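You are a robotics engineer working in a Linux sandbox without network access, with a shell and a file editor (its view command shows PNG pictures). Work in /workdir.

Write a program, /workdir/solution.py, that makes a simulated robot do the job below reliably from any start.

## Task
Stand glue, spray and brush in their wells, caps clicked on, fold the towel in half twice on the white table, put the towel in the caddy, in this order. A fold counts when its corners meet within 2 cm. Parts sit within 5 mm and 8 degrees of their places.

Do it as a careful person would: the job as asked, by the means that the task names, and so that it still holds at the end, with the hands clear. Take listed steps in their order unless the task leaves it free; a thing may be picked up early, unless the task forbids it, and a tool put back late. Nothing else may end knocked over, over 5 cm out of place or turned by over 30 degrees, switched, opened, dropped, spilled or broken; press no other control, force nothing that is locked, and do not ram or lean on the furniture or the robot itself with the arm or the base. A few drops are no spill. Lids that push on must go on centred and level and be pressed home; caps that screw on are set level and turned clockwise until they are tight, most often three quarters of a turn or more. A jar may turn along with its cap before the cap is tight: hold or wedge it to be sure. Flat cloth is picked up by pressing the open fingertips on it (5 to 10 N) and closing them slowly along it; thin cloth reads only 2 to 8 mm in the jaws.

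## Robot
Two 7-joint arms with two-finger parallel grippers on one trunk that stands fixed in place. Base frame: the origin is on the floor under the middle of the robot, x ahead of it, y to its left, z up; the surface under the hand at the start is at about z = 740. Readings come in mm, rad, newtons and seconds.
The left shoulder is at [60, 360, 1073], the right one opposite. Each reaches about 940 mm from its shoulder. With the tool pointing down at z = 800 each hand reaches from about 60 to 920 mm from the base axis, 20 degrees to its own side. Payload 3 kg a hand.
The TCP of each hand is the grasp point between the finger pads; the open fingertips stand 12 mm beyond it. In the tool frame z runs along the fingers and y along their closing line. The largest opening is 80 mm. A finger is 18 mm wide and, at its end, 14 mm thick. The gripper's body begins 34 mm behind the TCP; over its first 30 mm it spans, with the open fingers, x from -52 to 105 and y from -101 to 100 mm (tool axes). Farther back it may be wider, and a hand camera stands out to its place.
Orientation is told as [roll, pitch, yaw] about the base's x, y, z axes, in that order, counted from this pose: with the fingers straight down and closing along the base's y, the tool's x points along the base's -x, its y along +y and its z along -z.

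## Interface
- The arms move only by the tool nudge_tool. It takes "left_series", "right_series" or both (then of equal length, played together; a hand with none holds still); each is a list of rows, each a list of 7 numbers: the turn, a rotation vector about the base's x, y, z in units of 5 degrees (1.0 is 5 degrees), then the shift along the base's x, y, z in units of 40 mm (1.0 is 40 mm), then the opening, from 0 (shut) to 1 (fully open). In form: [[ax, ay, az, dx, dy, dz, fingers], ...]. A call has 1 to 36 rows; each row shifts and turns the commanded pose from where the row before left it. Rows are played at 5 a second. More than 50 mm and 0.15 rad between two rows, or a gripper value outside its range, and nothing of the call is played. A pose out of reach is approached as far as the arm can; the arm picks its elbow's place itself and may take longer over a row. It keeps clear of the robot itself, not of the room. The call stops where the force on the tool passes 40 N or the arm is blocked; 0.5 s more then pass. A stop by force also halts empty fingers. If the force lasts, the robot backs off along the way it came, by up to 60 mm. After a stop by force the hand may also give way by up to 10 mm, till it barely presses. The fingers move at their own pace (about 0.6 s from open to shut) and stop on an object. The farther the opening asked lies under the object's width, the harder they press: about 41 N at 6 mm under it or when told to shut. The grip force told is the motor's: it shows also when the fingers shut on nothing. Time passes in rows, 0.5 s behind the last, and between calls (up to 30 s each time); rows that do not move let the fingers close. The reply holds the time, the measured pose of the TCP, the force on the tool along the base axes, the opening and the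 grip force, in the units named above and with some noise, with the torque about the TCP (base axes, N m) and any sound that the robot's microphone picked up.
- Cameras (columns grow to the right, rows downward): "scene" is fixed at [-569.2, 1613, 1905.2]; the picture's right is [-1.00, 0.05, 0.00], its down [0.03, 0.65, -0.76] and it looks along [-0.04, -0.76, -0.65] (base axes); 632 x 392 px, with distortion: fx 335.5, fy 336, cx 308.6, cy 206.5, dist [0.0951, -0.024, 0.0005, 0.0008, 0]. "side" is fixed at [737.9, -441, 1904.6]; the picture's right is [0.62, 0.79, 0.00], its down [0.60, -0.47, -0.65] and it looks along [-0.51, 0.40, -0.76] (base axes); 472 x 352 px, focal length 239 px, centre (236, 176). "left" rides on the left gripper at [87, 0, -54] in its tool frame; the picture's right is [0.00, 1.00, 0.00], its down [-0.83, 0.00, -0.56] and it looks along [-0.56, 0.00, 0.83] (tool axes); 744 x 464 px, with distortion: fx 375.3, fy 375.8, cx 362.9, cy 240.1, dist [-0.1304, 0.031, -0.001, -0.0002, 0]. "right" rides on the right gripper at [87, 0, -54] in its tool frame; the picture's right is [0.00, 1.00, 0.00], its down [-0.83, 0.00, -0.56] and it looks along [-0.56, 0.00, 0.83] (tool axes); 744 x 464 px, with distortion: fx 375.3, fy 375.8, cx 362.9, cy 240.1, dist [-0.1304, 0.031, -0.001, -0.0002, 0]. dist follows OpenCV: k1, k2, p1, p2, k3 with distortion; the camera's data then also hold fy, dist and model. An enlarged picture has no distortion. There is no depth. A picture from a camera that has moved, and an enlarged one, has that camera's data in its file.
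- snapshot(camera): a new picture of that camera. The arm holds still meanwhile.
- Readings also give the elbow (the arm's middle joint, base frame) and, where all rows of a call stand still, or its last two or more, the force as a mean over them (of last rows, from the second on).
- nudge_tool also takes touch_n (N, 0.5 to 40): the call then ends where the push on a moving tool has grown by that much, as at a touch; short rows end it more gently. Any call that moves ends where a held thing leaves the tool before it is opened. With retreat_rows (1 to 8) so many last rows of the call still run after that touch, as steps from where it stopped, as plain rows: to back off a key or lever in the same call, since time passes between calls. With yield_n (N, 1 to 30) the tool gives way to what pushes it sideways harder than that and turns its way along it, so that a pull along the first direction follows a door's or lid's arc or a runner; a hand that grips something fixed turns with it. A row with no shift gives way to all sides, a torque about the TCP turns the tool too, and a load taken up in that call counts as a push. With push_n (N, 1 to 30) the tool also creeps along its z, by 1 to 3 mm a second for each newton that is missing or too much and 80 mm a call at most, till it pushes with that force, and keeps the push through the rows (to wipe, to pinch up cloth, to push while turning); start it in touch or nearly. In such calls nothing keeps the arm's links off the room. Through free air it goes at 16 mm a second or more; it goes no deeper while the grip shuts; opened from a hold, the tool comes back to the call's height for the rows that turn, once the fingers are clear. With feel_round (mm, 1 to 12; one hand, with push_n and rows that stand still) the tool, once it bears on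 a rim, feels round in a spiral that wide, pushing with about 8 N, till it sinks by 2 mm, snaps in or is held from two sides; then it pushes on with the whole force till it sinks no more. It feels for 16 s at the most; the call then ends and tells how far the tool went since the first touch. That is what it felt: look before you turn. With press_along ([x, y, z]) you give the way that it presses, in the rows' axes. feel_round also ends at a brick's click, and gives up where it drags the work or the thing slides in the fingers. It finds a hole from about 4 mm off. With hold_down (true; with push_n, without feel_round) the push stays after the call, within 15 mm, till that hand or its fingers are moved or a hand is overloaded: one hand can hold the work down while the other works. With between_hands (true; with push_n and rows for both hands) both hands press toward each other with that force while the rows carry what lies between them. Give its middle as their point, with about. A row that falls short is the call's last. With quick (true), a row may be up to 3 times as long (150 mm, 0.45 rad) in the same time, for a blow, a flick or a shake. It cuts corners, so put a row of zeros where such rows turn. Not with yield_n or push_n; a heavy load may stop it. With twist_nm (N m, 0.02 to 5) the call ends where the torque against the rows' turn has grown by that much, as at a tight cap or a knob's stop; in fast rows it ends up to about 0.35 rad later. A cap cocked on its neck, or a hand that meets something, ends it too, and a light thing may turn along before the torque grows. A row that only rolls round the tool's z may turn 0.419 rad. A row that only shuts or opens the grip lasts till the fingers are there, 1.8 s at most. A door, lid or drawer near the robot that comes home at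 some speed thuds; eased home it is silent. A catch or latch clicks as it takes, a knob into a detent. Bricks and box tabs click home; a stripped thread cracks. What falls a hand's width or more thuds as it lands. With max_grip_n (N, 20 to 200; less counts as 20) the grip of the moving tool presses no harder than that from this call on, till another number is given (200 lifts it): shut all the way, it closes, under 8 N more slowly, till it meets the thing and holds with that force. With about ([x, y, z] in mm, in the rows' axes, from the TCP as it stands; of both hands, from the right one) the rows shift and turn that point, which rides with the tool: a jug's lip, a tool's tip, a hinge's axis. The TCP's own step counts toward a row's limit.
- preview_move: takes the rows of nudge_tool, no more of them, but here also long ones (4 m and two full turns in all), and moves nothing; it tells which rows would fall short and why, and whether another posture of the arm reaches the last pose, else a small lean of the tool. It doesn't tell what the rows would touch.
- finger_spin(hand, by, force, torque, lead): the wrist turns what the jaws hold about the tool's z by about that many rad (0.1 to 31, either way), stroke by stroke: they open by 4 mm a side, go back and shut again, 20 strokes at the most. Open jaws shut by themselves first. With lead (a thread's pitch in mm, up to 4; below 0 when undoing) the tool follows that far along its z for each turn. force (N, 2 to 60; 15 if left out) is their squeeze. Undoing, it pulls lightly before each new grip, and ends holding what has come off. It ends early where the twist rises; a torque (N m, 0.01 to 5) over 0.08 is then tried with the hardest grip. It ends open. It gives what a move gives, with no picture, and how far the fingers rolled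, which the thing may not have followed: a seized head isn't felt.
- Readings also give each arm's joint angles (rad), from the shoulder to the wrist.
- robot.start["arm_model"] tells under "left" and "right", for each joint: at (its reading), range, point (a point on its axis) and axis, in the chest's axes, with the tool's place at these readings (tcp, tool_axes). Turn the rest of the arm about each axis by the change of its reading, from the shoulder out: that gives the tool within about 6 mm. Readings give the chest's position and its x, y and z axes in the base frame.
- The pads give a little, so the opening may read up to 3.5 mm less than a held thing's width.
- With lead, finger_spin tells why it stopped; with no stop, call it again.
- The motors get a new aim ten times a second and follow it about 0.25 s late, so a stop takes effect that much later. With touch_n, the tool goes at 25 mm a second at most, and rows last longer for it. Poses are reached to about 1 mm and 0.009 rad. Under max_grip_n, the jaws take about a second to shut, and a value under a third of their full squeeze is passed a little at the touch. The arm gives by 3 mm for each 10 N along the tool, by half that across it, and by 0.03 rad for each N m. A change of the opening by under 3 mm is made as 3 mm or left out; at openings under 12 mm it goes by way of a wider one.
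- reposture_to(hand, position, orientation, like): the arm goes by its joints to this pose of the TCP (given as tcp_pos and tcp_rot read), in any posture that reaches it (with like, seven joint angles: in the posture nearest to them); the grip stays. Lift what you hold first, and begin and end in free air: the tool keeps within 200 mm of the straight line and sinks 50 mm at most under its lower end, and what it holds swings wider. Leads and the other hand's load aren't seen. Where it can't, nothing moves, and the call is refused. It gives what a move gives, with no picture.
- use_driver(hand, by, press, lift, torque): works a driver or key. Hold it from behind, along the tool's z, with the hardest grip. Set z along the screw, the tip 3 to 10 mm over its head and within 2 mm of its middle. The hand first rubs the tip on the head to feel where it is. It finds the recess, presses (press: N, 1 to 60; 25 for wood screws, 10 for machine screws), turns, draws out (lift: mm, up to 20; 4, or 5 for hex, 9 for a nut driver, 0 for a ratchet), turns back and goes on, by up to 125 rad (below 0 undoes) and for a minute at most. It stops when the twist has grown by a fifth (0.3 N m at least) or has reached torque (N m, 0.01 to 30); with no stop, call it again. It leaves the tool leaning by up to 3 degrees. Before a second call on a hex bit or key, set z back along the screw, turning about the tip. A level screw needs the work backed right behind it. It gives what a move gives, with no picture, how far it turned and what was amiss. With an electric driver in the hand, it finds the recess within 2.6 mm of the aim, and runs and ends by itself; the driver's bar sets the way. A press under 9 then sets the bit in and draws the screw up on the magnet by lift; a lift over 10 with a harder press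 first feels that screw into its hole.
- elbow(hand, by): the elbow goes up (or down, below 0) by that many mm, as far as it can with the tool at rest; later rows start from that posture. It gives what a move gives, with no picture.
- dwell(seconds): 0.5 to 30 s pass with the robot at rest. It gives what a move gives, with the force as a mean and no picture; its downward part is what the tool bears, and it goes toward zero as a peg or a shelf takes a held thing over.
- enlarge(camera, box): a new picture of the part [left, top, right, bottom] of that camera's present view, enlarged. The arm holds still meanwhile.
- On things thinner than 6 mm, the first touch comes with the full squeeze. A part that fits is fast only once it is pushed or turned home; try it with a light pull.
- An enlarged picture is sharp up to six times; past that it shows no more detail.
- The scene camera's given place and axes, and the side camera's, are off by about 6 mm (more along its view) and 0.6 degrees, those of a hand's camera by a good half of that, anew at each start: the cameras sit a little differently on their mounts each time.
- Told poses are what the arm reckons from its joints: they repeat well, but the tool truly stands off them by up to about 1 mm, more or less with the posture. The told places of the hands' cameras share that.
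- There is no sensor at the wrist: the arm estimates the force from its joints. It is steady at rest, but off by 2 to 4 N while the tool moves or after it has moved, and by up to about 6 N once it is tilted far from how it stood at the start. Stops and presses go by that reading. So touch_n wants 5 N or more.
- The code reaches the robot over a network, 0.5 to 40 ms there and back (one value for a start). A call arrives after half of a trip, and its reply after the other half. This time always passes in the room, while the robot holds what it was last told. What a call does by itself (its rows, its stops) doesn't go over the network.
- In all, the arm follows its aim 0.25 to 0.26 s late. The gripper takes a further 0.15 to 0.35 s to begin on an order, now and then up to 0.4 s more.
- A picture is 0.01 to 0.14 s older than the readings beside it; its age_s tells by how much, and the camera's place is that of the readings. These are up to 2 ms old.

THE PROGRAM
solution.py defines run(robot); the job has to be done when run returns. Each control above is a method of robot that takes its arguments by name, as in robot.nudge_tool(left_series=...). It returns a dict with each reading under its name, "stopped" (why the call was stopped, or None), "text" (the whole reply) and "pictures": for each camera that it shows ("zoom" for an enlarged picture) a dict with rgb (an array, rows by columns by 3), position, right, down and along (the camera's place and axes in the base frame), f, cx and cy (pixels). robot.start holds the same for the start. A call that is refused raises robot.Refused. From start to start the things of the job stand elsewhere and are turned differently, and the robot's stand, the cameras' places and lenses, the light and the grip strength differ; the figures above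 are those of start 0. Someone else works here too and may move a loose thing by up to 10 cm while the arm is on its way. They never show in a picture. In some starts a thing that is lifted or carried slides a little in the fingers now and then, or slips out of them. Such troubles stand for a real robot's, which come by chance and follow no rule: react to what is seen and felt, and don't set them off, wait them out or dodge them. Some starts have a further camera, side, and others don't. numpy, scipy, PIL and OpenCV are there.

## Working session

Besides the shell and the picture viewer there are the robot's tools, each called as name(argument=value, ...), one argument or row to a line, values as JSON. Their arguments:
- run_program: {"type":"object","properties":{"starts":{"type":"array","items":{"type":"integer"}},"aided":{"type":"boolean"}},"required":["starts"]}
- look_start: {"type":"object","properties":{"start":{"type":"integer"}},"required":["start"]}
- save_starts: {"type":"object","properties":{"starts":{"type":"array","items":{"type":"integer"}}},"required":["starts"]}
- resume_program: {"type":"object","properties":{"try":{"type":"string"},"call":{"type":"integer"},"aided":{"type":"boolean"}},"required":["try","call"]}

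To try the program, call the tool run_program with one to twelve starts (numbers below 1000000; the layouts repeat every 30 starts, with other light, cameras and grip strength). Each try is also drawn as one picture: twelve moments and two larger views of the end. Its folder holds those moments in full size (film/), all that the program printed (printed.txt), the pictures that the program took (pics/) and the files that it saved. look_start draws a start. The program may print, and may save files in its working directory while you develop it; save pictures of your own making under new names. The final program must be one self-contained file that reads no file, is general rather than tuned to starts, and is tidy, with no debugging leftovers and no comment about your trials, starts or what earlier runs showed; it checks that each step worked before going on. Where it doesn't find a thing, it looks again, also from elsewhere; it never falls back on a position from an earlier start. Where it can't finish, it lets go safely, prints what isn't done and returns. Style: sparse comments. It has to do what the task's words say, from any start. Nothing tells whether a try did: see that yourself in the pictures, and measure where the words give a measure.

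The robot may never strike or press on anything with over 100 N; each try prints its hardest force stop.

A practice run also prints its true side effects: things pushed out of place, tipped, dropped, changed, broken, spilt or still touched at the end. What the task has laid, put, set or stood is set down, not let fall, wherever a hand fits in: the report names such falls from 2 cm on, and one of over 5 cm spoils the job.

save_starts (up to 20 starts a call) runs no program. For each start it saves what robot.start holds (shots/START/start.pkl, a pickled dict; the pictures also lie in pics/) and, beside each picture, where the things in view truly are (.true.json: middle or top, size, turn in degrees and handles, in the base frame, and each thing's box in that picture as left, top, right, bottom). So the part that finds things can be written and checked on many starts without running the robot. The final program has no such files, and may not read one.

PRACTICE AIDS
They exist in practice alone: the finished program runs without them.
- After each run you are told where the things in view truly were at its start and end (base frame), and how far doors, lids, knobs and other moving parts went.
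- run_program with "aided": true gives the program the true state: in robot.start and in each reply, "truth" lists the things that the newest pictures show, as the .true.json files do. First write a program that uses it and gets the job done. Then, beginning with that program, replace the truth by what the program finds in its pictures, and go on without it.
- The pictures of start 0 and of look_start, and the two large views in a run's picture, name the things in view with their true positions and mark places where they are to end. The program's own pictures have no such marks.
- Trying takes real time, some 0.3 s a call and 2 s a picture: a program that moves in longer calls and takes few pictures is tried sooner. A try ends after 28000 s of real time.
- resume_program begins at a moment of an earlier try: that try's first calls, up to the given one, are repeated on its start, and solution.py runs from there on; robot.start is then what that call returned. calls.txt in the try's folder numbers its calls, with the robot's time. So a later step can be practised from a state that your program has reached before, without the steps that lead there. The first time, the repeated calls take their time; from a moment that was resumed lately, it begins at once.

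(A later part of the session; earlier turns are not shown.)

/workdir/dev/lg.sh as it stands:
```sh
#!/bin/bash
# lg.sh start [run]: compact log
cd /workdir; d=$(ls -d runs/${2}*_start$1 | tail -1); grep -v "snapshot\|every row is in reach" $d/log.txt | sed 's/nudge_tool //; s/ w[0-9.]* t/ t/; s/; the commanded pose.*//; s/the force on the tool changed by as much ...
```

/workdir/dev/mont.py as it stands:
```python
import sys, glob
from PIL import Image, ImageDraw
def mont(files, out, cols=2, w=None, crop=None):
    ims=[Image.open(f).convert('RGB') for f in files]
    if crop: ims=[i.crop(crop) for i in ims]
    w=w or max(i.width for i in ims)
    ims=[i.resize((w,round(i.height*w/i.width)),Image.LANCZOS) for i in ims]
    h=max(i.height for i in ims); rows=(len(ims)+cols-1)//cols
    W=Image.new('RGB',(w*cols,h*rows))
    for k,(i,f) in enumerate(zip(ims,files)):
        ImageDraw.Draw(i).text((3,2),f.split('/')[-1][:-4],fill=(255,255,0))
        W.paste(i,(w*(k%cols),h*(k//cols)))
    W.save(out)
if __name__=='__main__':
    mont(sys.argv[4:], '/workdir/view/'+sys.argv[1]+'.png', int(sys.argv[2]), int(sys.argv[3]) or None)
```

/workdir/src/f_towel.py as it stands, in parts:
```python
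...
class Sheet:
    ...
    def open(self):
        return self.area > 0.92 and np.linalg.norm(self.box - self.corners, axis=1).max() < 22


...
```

```bash
cd /workdir; for s in 0 1 2 3 8 9 13 18; do echo "== $s"; grep -h "^NIP\|^TAUT\|^FLAT\|^FAILED\|^NOTE\|force on the tool passed\|blocked\|out of reach" runs/032_start$s/log.txt | sed 's/np.float64//g; s/the force on the tool changed by as much as was asked/TOUCH/; s/stopped in row//' | cut -c1-170; done; python3 dev/mont.py s 8 240 runs/032_start{0,1,2}/top_*.jpg; python3 dev/mont.py s2 6 260 runs/032_start{3,8,9,13,18}/top_*.jpg
```

```text
== 0
NIP {'left': ((0.7), 2.5), 'right': ((4.2), 1.7)}
TAUT 181 379  3 (right hand): TOUCH; the commanded pose now lies on the row's line, as far along as the tool got [ 1.1 -4.7 -0.3] [ 0.9  5.4 -0.4] 2.5 1.7
#27 nudge_tool w2.5 t52.5 | L [514.2, -55.4, 759.2] r[3, -3, -121] F[-0.6, -1.6, 6.7] w1.7 g41 | R [397.9, -240.7, 755.7] r[-3, -3, 61] F[0.8, 0.4, 7.8] w2.5 g41 !!  1 (r
NIP {'left': ((-0.7), 1.7), 'right': ((0.7), 2.2)}
TAUT 219 230  1 (right hand): TOUCH; the commanded pose now lies on the row's line, as far along as the tool got [ 1.  -6.1 -0.7] [0.2 3.1 0.7] 1.7 1.4
NIP {'left': ((-0.3), 2.2), 'right': ((0.0), 2.5)}
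TAUT 268 282  1 (right hand): TOUCH; the commanded pose now lies on the row's line, as far along as the tool got [ 1.3 -4.8 -0.8] [-0.9  4.4 -1.5] 2.2 2.5
NIP {'left': ((0.3), 1.7), 'right': ((0.1), 0.0)}
NIP {'left': ((-0.8), 2.0), 'right': ((-0.7), 0.0)}
NIP {'left': ((-1.1), 2.5), 'right': ((1.2), 2.5)}
TAUT 274 279  1 (right hand): TOUCH; the commanded pose now lies on the row's line, as far along as the tool got [ 0.  -6.5 -0.5] [ 0.4  6.2 -2.6] 2.5 2.5
#99 nudge_tool w1.8 t182.0 | L [401.9, -61.5, 753.6] r[3, 0, -95] F[0.4, -0.7, 0.8] w2.0 g41 | R [386.9, -339.2, 752.9] r[-3, 0, 86] F[1.4, 1.0, 1.1] w0.0 g32 !!  1 (righ
NIP {'left': ((-0.9), 2.0), 'right': ((-1.0), 0.0)}
NIP {'left': ((-0.7), 2.5), 'right': ((0.6), 2.5)}
TAUT 284 296  1 (left hand): TOUCH; the commanded pose now lies on the row's line, as far along as the tool got [ 0.7 -5.2 -0.2] [ 1.4  4.7 -0.1] 2.5 2.5
FAILED the towel could not be spread out
== 1
NIP {'left': ((3.5), 1.9), 'right': ((1.4), 4.2)}
TAUT 154 409  4 (left hand): TOUCH; the commanded pose now lies on the row's line, as far along as the tool got [ 1.3 -5.2  1.9] [ 0.9  4.8 -0.3] 1.9 2.1
#27 nudge_tool w3.1 t60.2 | L [545.0, -42.6, 753.9] r[3, 0, -125] F[0.1, 0.1, 1.6] w1.7 g29 | R [392.8, -277.9, 754.6] r[-3, 0, 54] F[1.0, -0.5, 3.1] w0.0 g22 !!  1 (righ
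NIP {'left': ((-1.6), 1.7), 'right': ((-0.8), 0.0)}
NIP {'left': ((1.1), 1.9), 'right': ((0.1), 1.9)}
TAUT 391 438  1 (left hand): TOUCH; the commanded pose now lies on the row's line, as far along as the tool got [-0.1 -4.2  0.6] [-0.5  3.3 -0.7] 1.7 1.9
NIP {'left': ((0.7), 2.3), 'right': ((0.3), 1.3)}
TAUT 269 288  1 (left hand): TOUCH; the commanded pose now lies on the row's line, as far along as the tool got [-0.7 -1.7  0.1] [0.4 2.2 0.9] 2.3 1.1
#68 nudge_tool w1.0 t134.9 | L [371.4, -98.6, 807.8] r[3, 0, -90] F[0.5, -0.3, 1.1] w39.7 g0 | R [355.2, -381.0, 816.3] r[-3, 0, 82] F[2.0, 0.7, 0.5] w39.7 g0 !! right ha
#69 nudge_tool w0.7 t135.6 | L [371.3, -98.9, 806.6] r[3, 0, -90] F[0.2, -0.3, 0.9] w39.7 g0 | R [355.3, -381.1, 815.3] r[-3, 0, 82] F[1.1, 0.4, 0.3] w39.7 g0 !! right ha
#70 nudge_tool w0.5 t136.3 | L [371.1, -98.6, 803.6] r[3, 0, -90] F[0.3, 0.7, 1.7] w39.7 g0 | R [355.4, -381.0, 815.3] r[-3, 0, 82] F[1.1, 0.2, 0.2] w39.7 g0 !! right han
NIP {'left': ((-0.2), 0.0), 'right': ((-0.2), 0.0)}
#79 nudge_tool w1.4 t152.3 | L [388.9, -15.5, 975.1] r[-3, 0, -27] F[-0.3, 0.5, 0.0] w39.5 g0 !! left hand out of reach, approached as far as the arm can: row 9 (row 9: t
#80 nudge_tool w1.0 t153.6 | L [389.4, -17.2, 972.3] r[-3, 0, -27] F[-0.4, 0.8, 1.3] w39.5 g0 | R [624.5, -105.6, 821.6] r[3, 0, 176] F[-0.6, 1.7, 1.5] w40.1 g0 !! left h
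NIP {'left': ((1.6), 2.1), 'right': ((-0.3), 0.0)}
#88 nudge_tool w0.6 t168.9 | L [377.4, -91.1, 851.8] r[-3, 0, -27] F[-1.0, 0.7, -0.7] w30.0 g0 !! left hand out of reach, approached as far as the arm can: row 2 (row 2: 
NIP {'left': ((0.5), 1.3), 'right': ((1.3), 0.0)}
#106 nudge_tool w1.6 t206.2 | L [375.3, -85.5, 754.1] r[3, 0, -94] F[-0.5, 0.4, 0.7] w39.9 g0 | R [358.3, -366.4, 814.5] r[-3, 0, 81] F[0.1, -0.6, 0.2] w39.7 g0 !! right 
#107 nudge_tool w1.0 t206.9 | L [375.3, -85.6, 753.8] r[3, 0, -94] F[-0.9, 3.6, 8.7] w39.9 g0 | R [358.1, -366.5, 814.6] r[-3, 0, 81] F[0.1, -0.7, 0.2] w39.7 g0 !! right 
NIP {'left': ((0.4), 2.3), 'right': ((0.0), 0.0)}
FAILED the towel could not be spread out
== 2
NIP {'left': ((2.9), 0.0), 'right': ((2.2), 4.5)}
NIP {'left': ((1.7), 2.2), 'right': ((0.4), 3.2)}
TAUT 207 395  3 (right hand): TOUCH; the commanded pose now lies on the row's line, as far along as the tool got [ 2.1 -3.1 -0.5] [1.  3.7 0.6] 2.2 3.2
NIP {'left': ((2.8), 1.6), 'right': ((0.6), 1.9)}
TAUT 257 293  1 (left hand): TOUCH; the commanded pose now lies on the row's line, as far along as the tool got [ 0.8 -1.8 -0.1] [0.6 2.2 0.2] 1.6 1.9
NIP {'left': ((0.0), 5.4), 'right': ((0.4), 1.9)}
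TAUT 257 265  1 (right hand): TOUCH; the commanded pose now lies on the row's line, as far along as the tool got [ 0.8 -4.1  0.1] [ 0.3  3.8 -1.8] 2.6 1.9
NIP {'left': ((0.9), 2.6), 'right': ((0.7), 1.9)}
TAUT 237 244  1 (left hand): TOUCH; the commanded pose now lies on the row's line, as far along as the tool got [ 2.8 -4.9 -0.4] [0.  3.9 0.2] 2.6 1.9
NIP {'left': ((4.8), 2.6), 'right': ((0.4), 1.9)}
TAUT 155 158  1 (right hand): TOUCH; the commanded pose now lies on the row's line, as far along as the tool got [ 1.7 -2.8 -0.6] [ 1.5  3.5 -0.8] 2.6 1.9
#92 nudge_tool w11.6 t178.9 | L [648.5, -240.9, 763.0] r[0, -20, -90] F[4.1, 1.2, -1.2] w2.6 g25 | R [653.8, -393.3, 762.5] r[0, -13, 90] F[-0.3, -0.3, -0.4] w1.9 g25 !! 
#103 nudge_tool w2.3 t202.4 | L [404.1, -205.6, 755.2] r[3, -8, -74] F[0.9, 2.2, 2.6] w2.6 g25 | R [367.0, -383.2, 754.6] r[-2, -7, 87] F[0.1, -0.2, 4.6] w2.6 g25 !!  1 (
NIP {'left': ((2.0), 2.6), 'right': ((-1.6), 2.6)}
#105 nudge_tool w7.2 t206.6 | L [426.9, -206.5, 1027.3] r[0, -8, -88] F[1.8, 0.0, -1.3] w2.6 g25 | R [430.5, -388.7, 1059.1] r[0, -9, 90] F[-1.3, -1.0, -0.9] w2.6 g25 !! 
TAUT 181 294  2 (right hand): TOUCH; the commanded pose now lies on the row's line, as far along as the tool got [ 1.3 -1.8 -0.9] [ 1.8  0.6 -0.5] 2.6 2.6
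#111 nudge_tool w0.8 t219.7 | L [627.0, -174.2, 909.7] r[0, -6, -90] F[2.2, 0.2, -0.8] w29.4 g0 !! left hand out of reach, approached as far as the arm can: row 3 (row 3:
#112 nudge_tool w1.6 t222.7 | R [515.2, -299.0, 1103.5] r[0, 21, 90] F[0.1, -0.5, 1.5] w80.0 g0 !! right hand out of reach, approached as far as the arm can: row 9 (row 9
#116 nudge_tool w0.9 t229.0 | L [376.0, -152.1, 808.2] r[3, 0, -94] F[1.2, -0.1, -0.4] w40.0 g0 | R [353.6, -428.2, 813.4] r[-3, 0, 81] F[0.3, -0.2, 1.2] w40.0 g0 !! righ
#117 nudge_tool w0.6 t229.9 | L [376.2, -152.8, 806.9] r[3, 0, -94] F[1.3, 0.0, -1.3] w40.0 g0 | R [353.3, -428.2, 813.0] r[-3, 0, 81] F[0.2, -2.0, -0.4] w40.0 g0 !! righ
NIP {'left': ((-0.9), 0.0), 'right': ((-1.6), 0.0)}
FAILED the towel could not be spread out
== 3
NIP {'right': ((0.4), 1.9)}
#20 nudge_tool w2.6 t37.2 | L [388.9, -194.0, 902.0] r[3, -9, -41] F[-0.6, -1.0, 0.7] w40.1 g0 !! left hand out of reach, approached as far as the arm can: row 12 (row 12
NIP {'left': ((0.2), 1.3), 'right': ((0.0), 0.0)}
#28 nudge_tool w1.0 t46.4 | L [388.7, -198.4, 911.1] r[3, -9, -41] F[-0.7, -0.1, -0.7] w30.2 g0 !! left hand out of reach, approached as far as the arm can: row 3 (row 3:
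#29 nudge_tool w0.8 t48.1 | R [460.6, -351.1, 844.8] r[-3, -9, 100] F[-0.2, 0.3, 0.0] w30.0 g0 !! right hand out of reach, approached as far as the arm can: row 2 (row 2:
#31 nudge_tool w1.2 t50.4 | R [461.3, -349.8, 882.2] r[-3, -9, 100] F[-1.0, 0.3, 0.8] w79.6 g0 !! right hand out of reach, approached as far as the arm can: row 2 (row 2:
#33 nudge_tool w0.9 t51.5 | R [461.3, -349.9, 883.4] r[-3, -9, 99] F[-0.8, -0.4, 0.8] w79.6 g0 !! right hand out of reach, approached as far as the arm can: row 1 (row 1:
#35 nudge_tool w0.6 t52.4 | R [461.3, -349.9, 883.4] r[-3, -9, 99] F[-0.8, -0.4, 0.9] w79.6 g0 !! right hand out of reach, approached as far as the arm can: row 1 (row 1:
#37 nudge_tool w0.9 t53.3 | R [461.3, -349.9, 883.4] r[-3, -9, 99] F[-0.7, -0.5, 0.8] w79.6 g0 !! right hand out of reach, approached as far as the arm can: row 1 (row 1:
FAILED the towel was not found
== 8
NIP {'left': ((0.5), 2.2), 'right': ((2.8), 1.9)}
TAUT 186 441  3 (left hand): TOUCH; the commanded pose now lies on the row's line, as far along as the tool got [ 1.3 -5.   0.9] [-0.2  5.7  0.3] 2.2 1.9
NIP {'left': ((2.4), 3.2), 'right': ((-0.2), 0.0)}
NIP {'left': ((0.3), 2.2), 'right': ((0.5), 4.6)}
TAUT 208 224  1 (right hand): TOUCH; the commanded pose now lies on the row's line, as far along as the tool got [ 1.4 -1.8  0. ] [-1.1  3.6  0.7] 1.9 1.9
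NIP {'left': ((2.4), 1.9), 'right': ((0.9), 2.4)}
TAUT 281 282  1 (left hand): TOUCH; the commanded pose now lies on the row's line, as far along as the tool got [ 1.5 -5.4  0.7] [-1.1  7.9 -0.8] 1.9 2.4
FLAT
== 9
NIP {'left': ((-0.1), 2.5), 'right': ((-0.6), 1.8)}
TAUT 209 453 None [-1.  -5.8  1. ] [-0.3  6.8  1.5] 2.5 1.8
NIP {'left': ((-0.7), 2.3), 'right': ((-0.1), 0.0)}
#35 nudge_tool w1.7 t68.9 | L [424.6, -138.7, 903.5] r[3, -3, -77] F[-0.8, 1.5, -0.9] w80.0 g0 !! left hand out of reach, approached as far as the arm can: row 10 (row 10
NIP {'left': ((0.7), 1.6), 'right': ((2.0), 1.8)}
TAUT 230 242  1 (left hand): TOUCH; the commanded pose now lies on the row's line, as far along as the tool got [-0.2 -4.1 -1. ] [0.2 2.5 1.7] 1.6 1.8
#52 nudge_tool w0.8 t98.5 | L [337.6, 0.7, 807.4] r[3, 0, -91] F[-0.4, -0.8, 1.0] w40.0 g0 | R [344.0, -283.6, 815.8] r[-3, 0, 92] F[0.9, -2.4, 3.5] w39.8 g0 !! right han
#53 nudge_tool w0.6 t99.2 | L [337.9, 0.7, 806.5] r[3, 0, -91] F[-1.0, -0.2, 1.3] w40.0 g0 | R [344.0, -283.6, 815.8] r[-3, 0, 93] F[1.1, -2.2, 3.5] w39.8 g0 !! right han
#54 nudge_tool w0.4 t99.9 | L [338.2, 0.7, 802.8] r[3, 0, -91] F[-1.2, 1.5, 0.4] w40.0 g0 | R [343.9, -283.5, 815.9] r[-3, 0, 93] F[0.9, -2.3, 3.5] w39.8 g0 !! right hand
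NIP {'left': ((0.3), 0.0), 'right': ((0.0), 0.0)}
NIP {'left': ((-1.4), 0.0), 'right': ((0.6), 2.1)}
FLAT
== 13
NIP {'left': ((-1.5), 2.7), 'right': ((5.6), 3.4)}
TAUT 184 273  2 (left hand): TOUCH; the commanded pose now lies on the row's line, as far along as the tool got [-1.6 -6.1 -0.1] [ 0.1  2.9 -0.3] 2.7 3.4
NIP {'left': ((0.6), 2.4), 'right': ((1.6), 2.5)}
TAUT 254 272  1 (right hand): TOUCH; the commanded pose now lies on the row's line, as far along as the tool got [ 0.4 -4.3 -1.8] [-0.8  4.  -0.6] 2.2 2.4
FLAT
== 18
NIP {'left': ((1.8), 1.6), 'right': ((1.3), 0.0)}
NIP {'left': ((0.2), 2.2), 'right': ((8.1), 11.7)}
TAUT 196 301  2 (right hand): TOUCH; the commanded pose now lies on the row's line, as far along as the tool got [-0.1 -4.5 -1. ] [-1.8  4.3 -0.3] 2.0 2.5
NIP {'left': ((0.4), 2.0), 'right': ((0.6), 0.0)}
FLAT
```

View /workdir/view/s.png

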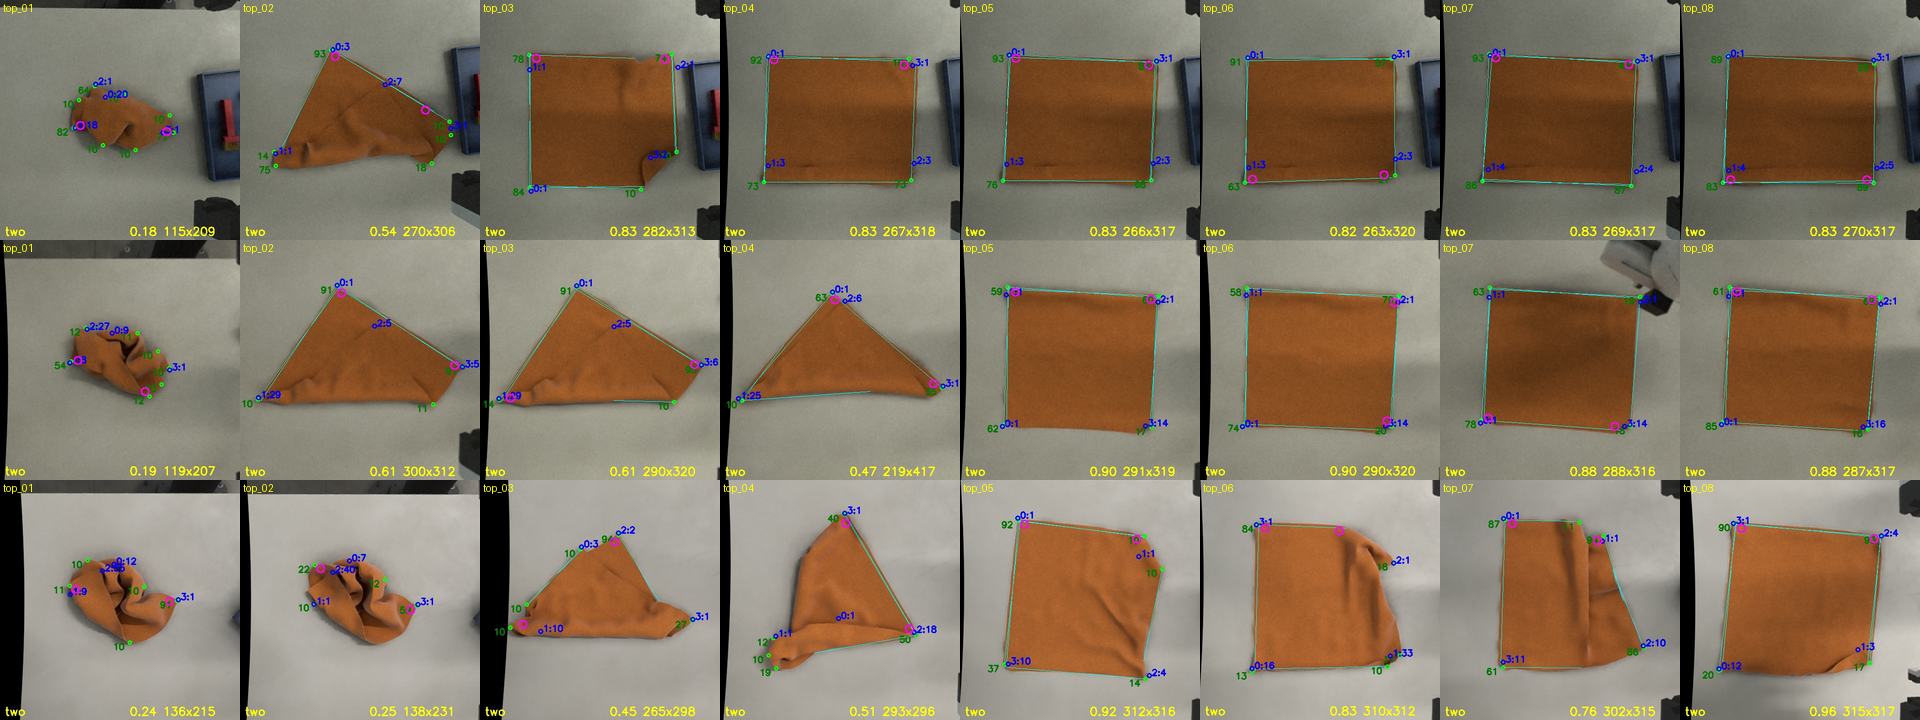

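View /workdir/view/s2.png

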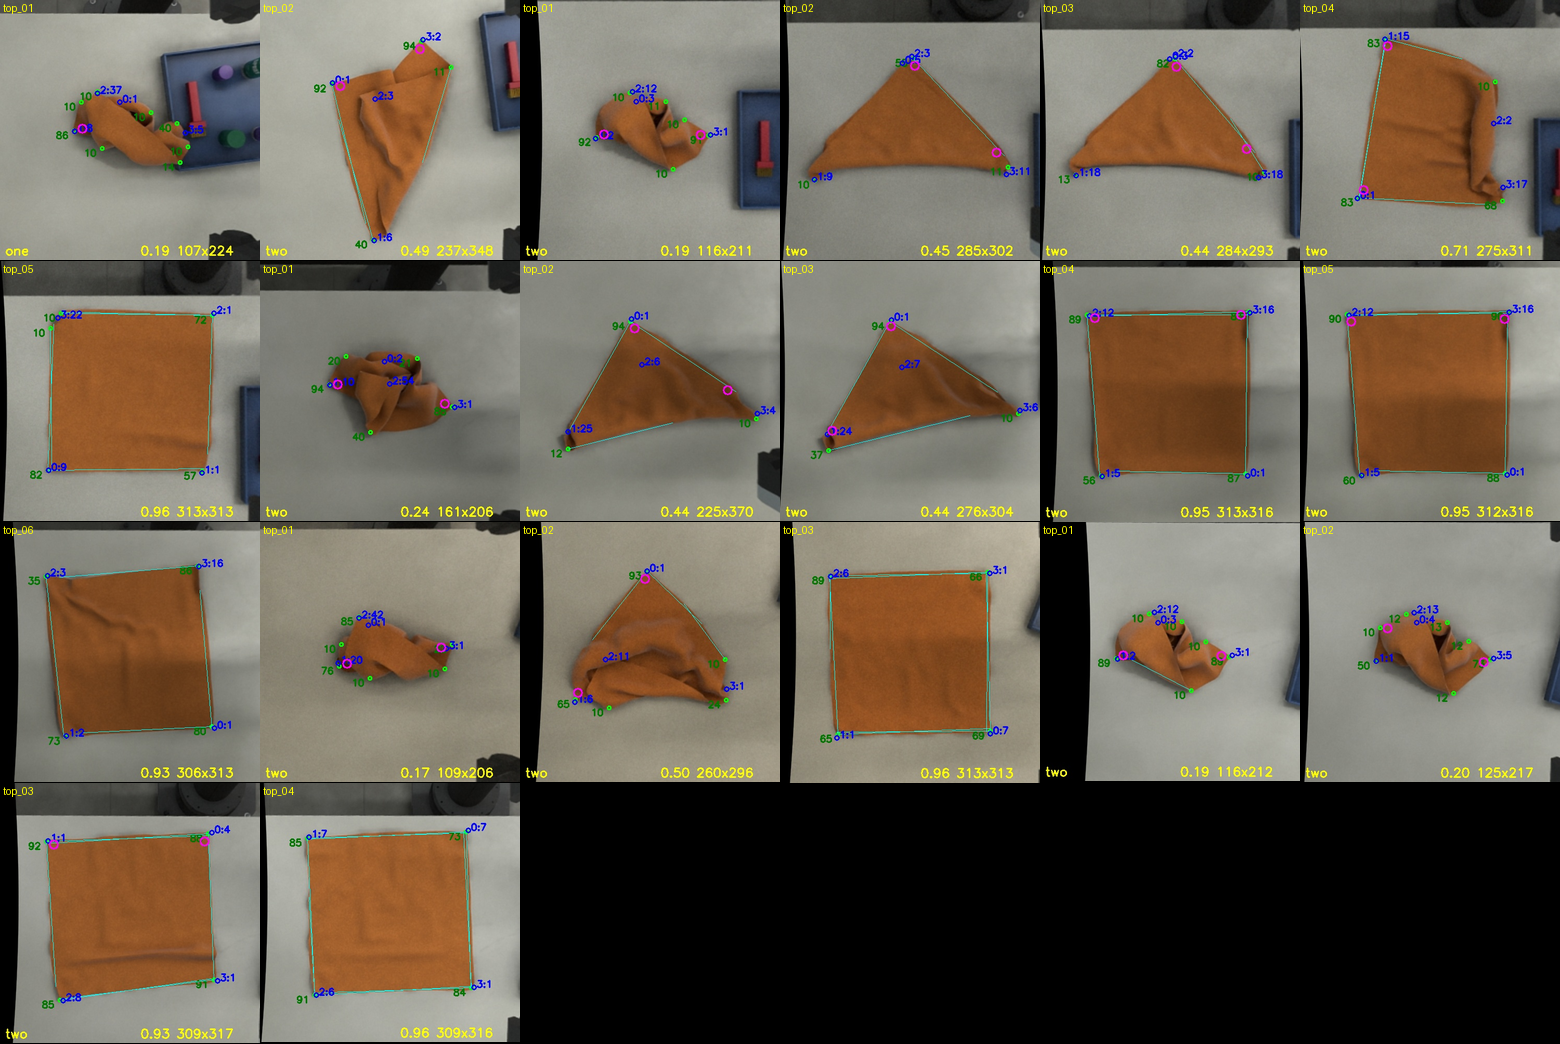

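```bash
cd /workdir && grep -h "out of reach" runs/032_start*/log.txt | sed 's/.*!! //; s/approached as far as the arm can: //' | cut -c1-330 | awk 'NR%2==1' | head -14; echo; W=260 dev/lg.sh 0 032 | grep -A8 "^SHEET 4" | cut -c1-200;  W=260 dev/lg.sh 0 032 | grep -B6 "0.1), 0.0\|(0.1), 0.0" | head -20;
```

```text
right hand out of reach, row 1 (row 1: joint 4 at its end (1 is at the shoulder); short by 7.0 mm and 0.0 rad)
right hand out of reach, row 1 (row 1: the arm would meet the robot's body; short by 3.0 mm and 0.0 rad)
left hand out of reach, row 1 (row 1: the arm would meet the other arm; short by 24.0 mm and 0.0 rad)
right hand out of reach, row 3 (row 3: joint 4 at its end (1 is at the shoulder); short by 5.0 mm and 0.0 rad)
left hand out of reach, row 23 (row 23: the arm is stretched; short by 6.0 mm and 0.0 rad)
left hand out of reach, row 3 (row 3: the arm would meet the other arm; short by 20.0 mm and 0.0 rad)
right hand out of reach, row 1 (row 1: joint 4 at its end (1 is at the shoulder); short by 6.0 mm and 0.0 rad)
left hand out of reach, row 12 (row 12: the arm would meet the other arm; short by 4.0 mm and 0.0 rad)
right hand out of reach, row 2 (row 2: the arm would meet the other arm; short by 35.0 mm and 0.0 rad)
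right hand out of reach, row 1 (row 1: the arm would meet the other arm; short by 26.0 mm and 0.122 rad)
right hand out of reach, row 1 (row 1: the arm would meet the other arm; short by 42.0 mm and 0.105 rad)
right hand out of reach, row 1 (row 1: joint 4 at its end (1 is at the shoulder); short by 7.0 mm and 0.0 rad)
right hand out of reach, row 1 (row 1: the arm would meet the robot's body; short by 3.0 mm and 0.0 rad)

SHEET 4 area 0.83 [267. 318.] [ 509. -210.] [ 5.  4. 15. 15.]
  pair 0.66
ACT two
#54 t104.9 | R [381.6, -349.2, 830.3] r[-3, 0, 87] F[2.3, -0.4, -0.3] w40.0 g0
#55 t108.2 | L [392.8, -75.2, 830.1] r[3, 0, -92] F[1.0, -2.1, 0.4] w40.0 g0
#56 t109.3 | L [393.1, -75.6, 764.6] r[3, 0, -92] F[0.3, -1.0, 0.5] w40.0 g0 | R [382.4, -349.5, 764.9] r[-3, 0, 87] F[2.4, -0.1, 1.2] w40.0 g0
#57 t110.3 | L [392.7, -77.1, 754.9] r[3, 0, -92] F[0.0, -0.6, 0.8] w40.0 g0 | R [382.2, -348.3, 755.4] r[-3, 0, 87] F[0.2, 0.9, 1.3] w40.0 g0
#58 t111.0 | L [393.1, -77.0, 753.1] r[3, 0, -93] F[0.0, 0.6, 5.1] w40.0 g0 | R [381.9, -348.2, 752.8] r[-3, 0, 87] F[1.8, 1.3, 5.1] w40.0 g0
#59 t112.4 | L [393.5, -78.2, 754.8] r[3, 0, -92] F[0.0, -3.2, 7.6] w1.7 g41 | R [381.9, -348.2, 752.5] r[-3, 0, 87] F[0.7, 0.4, 3.7] w0.0 g32
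#55 t108.2 | L [392.8, -75.2, 830.1] r[3, 0, -92] F[1.0, -2.1, 0.4] w40.0 g0
#56 t109.3 | L [393.1, -75.6, 764.6] r[3, 0, -92] F[0.3, -1.0, 0.5] w40.0 g0 | R [382.4, -349.5, 764.9] r[-3, 0, 87] F[2.4, -0.1, 1.2] w40.0 g0
#57 t110.3 | L [392.7, -77.1, 754.9] r[3, 0, -92] F[0.0, -0.6, 0.8] w40.0 g0 | R [382.2, -348.3, 755.4] r[-3, 0, 87] F[0.2, 0.9, 1.3] w40.0 g0
#58 t111.0 | L [393.1, -77.0, 753.1] r[3, 0, -93] F[0.0, 0.6, 5.1] w40.0 g0 | R [381.9, -348.2, 752.8] r[-3, 0, 87] F[1.8, 1.3, 5.1] w40.0 g0
#59 t112.4 | L [393.5, -78.2, 754.8] r[3, 0, -92] F[0.0, -3.2, 7.6] w1.7 g41 | R [381.9, -348.2, 752.5] r[-3, 0, 87] F[0.7, 0.4, 3.7] w0.0 g32
#60 t113.5 | L [393.5, -77.9, 754.9] r[3, 0, -93] F[0.2, -2.8, 3.3] w1.7 g40 | R [381.8, -348.0, 754.2] r[-3, 0, 87] F[1.6, 0.5, -0.7] w0.0 g32
NIP {'left': (np.float64(0.3), 1.7), 'right': (np.float64(0.1), 0.0)}
```

```bash
cd /workdir && python3 - <<'E'
import pickle,numpy as np
s=pickle.load(open('shots/0/start.pkl','rb'))
for h in ('left','right'):
    m=s['arm_model'][h]
    print(h,{k:v for k,v in m.items() if k!='joints'} if isinstance(m,dict) else '')
    for j in (m['joints'] if isinstance(m,dict) else m): print(j)
E
W=420 dev/lg.sh 3 032 | grep "^#19\|^#20\|^#21\|^#28\|^#29"
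```

```text
left {'at': [0.07453, -0.03526, 0.12531, 2.33438, 0.00733, 0.84107, 0.19548], 'range': [[-2.86234, 2.86234], [-1.72788, 1.72788], [-2.86234, 2.86234], [0.10472, 3.03687], [-2.86234, 2.86234], [-0.57596, 3.12414], [-3.64774, 2.07694]], 'point': [[60.0, 360.0, 0.0], [60.0, 360.0, 0.0], [48.9, 360.8, 315.8], [129.7, 344.5, 318.7], [464.5, 277.5, 124.5], [464.5, 277.5, 124.5], [550.9, 260.4, 17.6]], 'axis': [[0.0, 0.0, -1.0], [0.0745, 0.9972, 0.0], [0.0351, -0.0026, -0.9994], [0.1984, 0.9801, 0.0044], [-0.7318, 0.1452, 0.6659], [0.1936, 0.9811, -0.0011], [-0.0008, 0.0012, 1.0]], 'slides': [False, False, False, False, False, False, False], 'tcp': [551.0, 260.2, -82.4], 'tool_axes': [[-1.0, -0.0006, -0.0008], [-0.0006, 1.0, -0.0012], [0.0008, -0.0012, -1.0]]}
#19 t34.2 | R [461.7, -350.9, 829.3] r[-3, -9, 100] F[-0.3, 0.4, 0.5] w39.5 g0
#20 t37.2 | L [388.9, -194.0, 902.0] r[3, -9, -41] F[-0.6, -1.0, 0.7] w40.1 g0 !! left hand out of reach, approached as far as the arm can: row 12 (row 12: the arm would meet the other arm; short by 4.0 mm and 0.0 rad)
#21 t38.9 | L [389.1, -197.8, 765.8] r[3, -9, -41] F[0.1, -0.5, 0.1] w40.1 g0 | R [461.8, -351.0, 765.7] r[-3, -9, 100] F[-0.5, -0.1, 0.5] w39.5 g0
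#28 t46.4 | L [388.7, -198.4, 911.1] r[3, -9, -41] F[-0.7, -0.1, -0.7] w30.2 g0 !! left hand out of reach, approached as far as the arm can: row 3 (row 3: the arm would meet the other arm; short by 19.0 mm and 0.0 rad)
#29 t48.1 | R [460.6, -351.1, 844.8] r[-3, -9, 100] F[-0.2, 0.3, 0.0] w30.0 g0 !! right hand out of reach, approached as far as the arm can: row 2 (row 2: the arm would meet the other arm; short by 35.0 mm and 0.0 rad)Traceback (most recent call last):
  File "<stdin>", line 6, in <module>
KeyError: 'joints'
```

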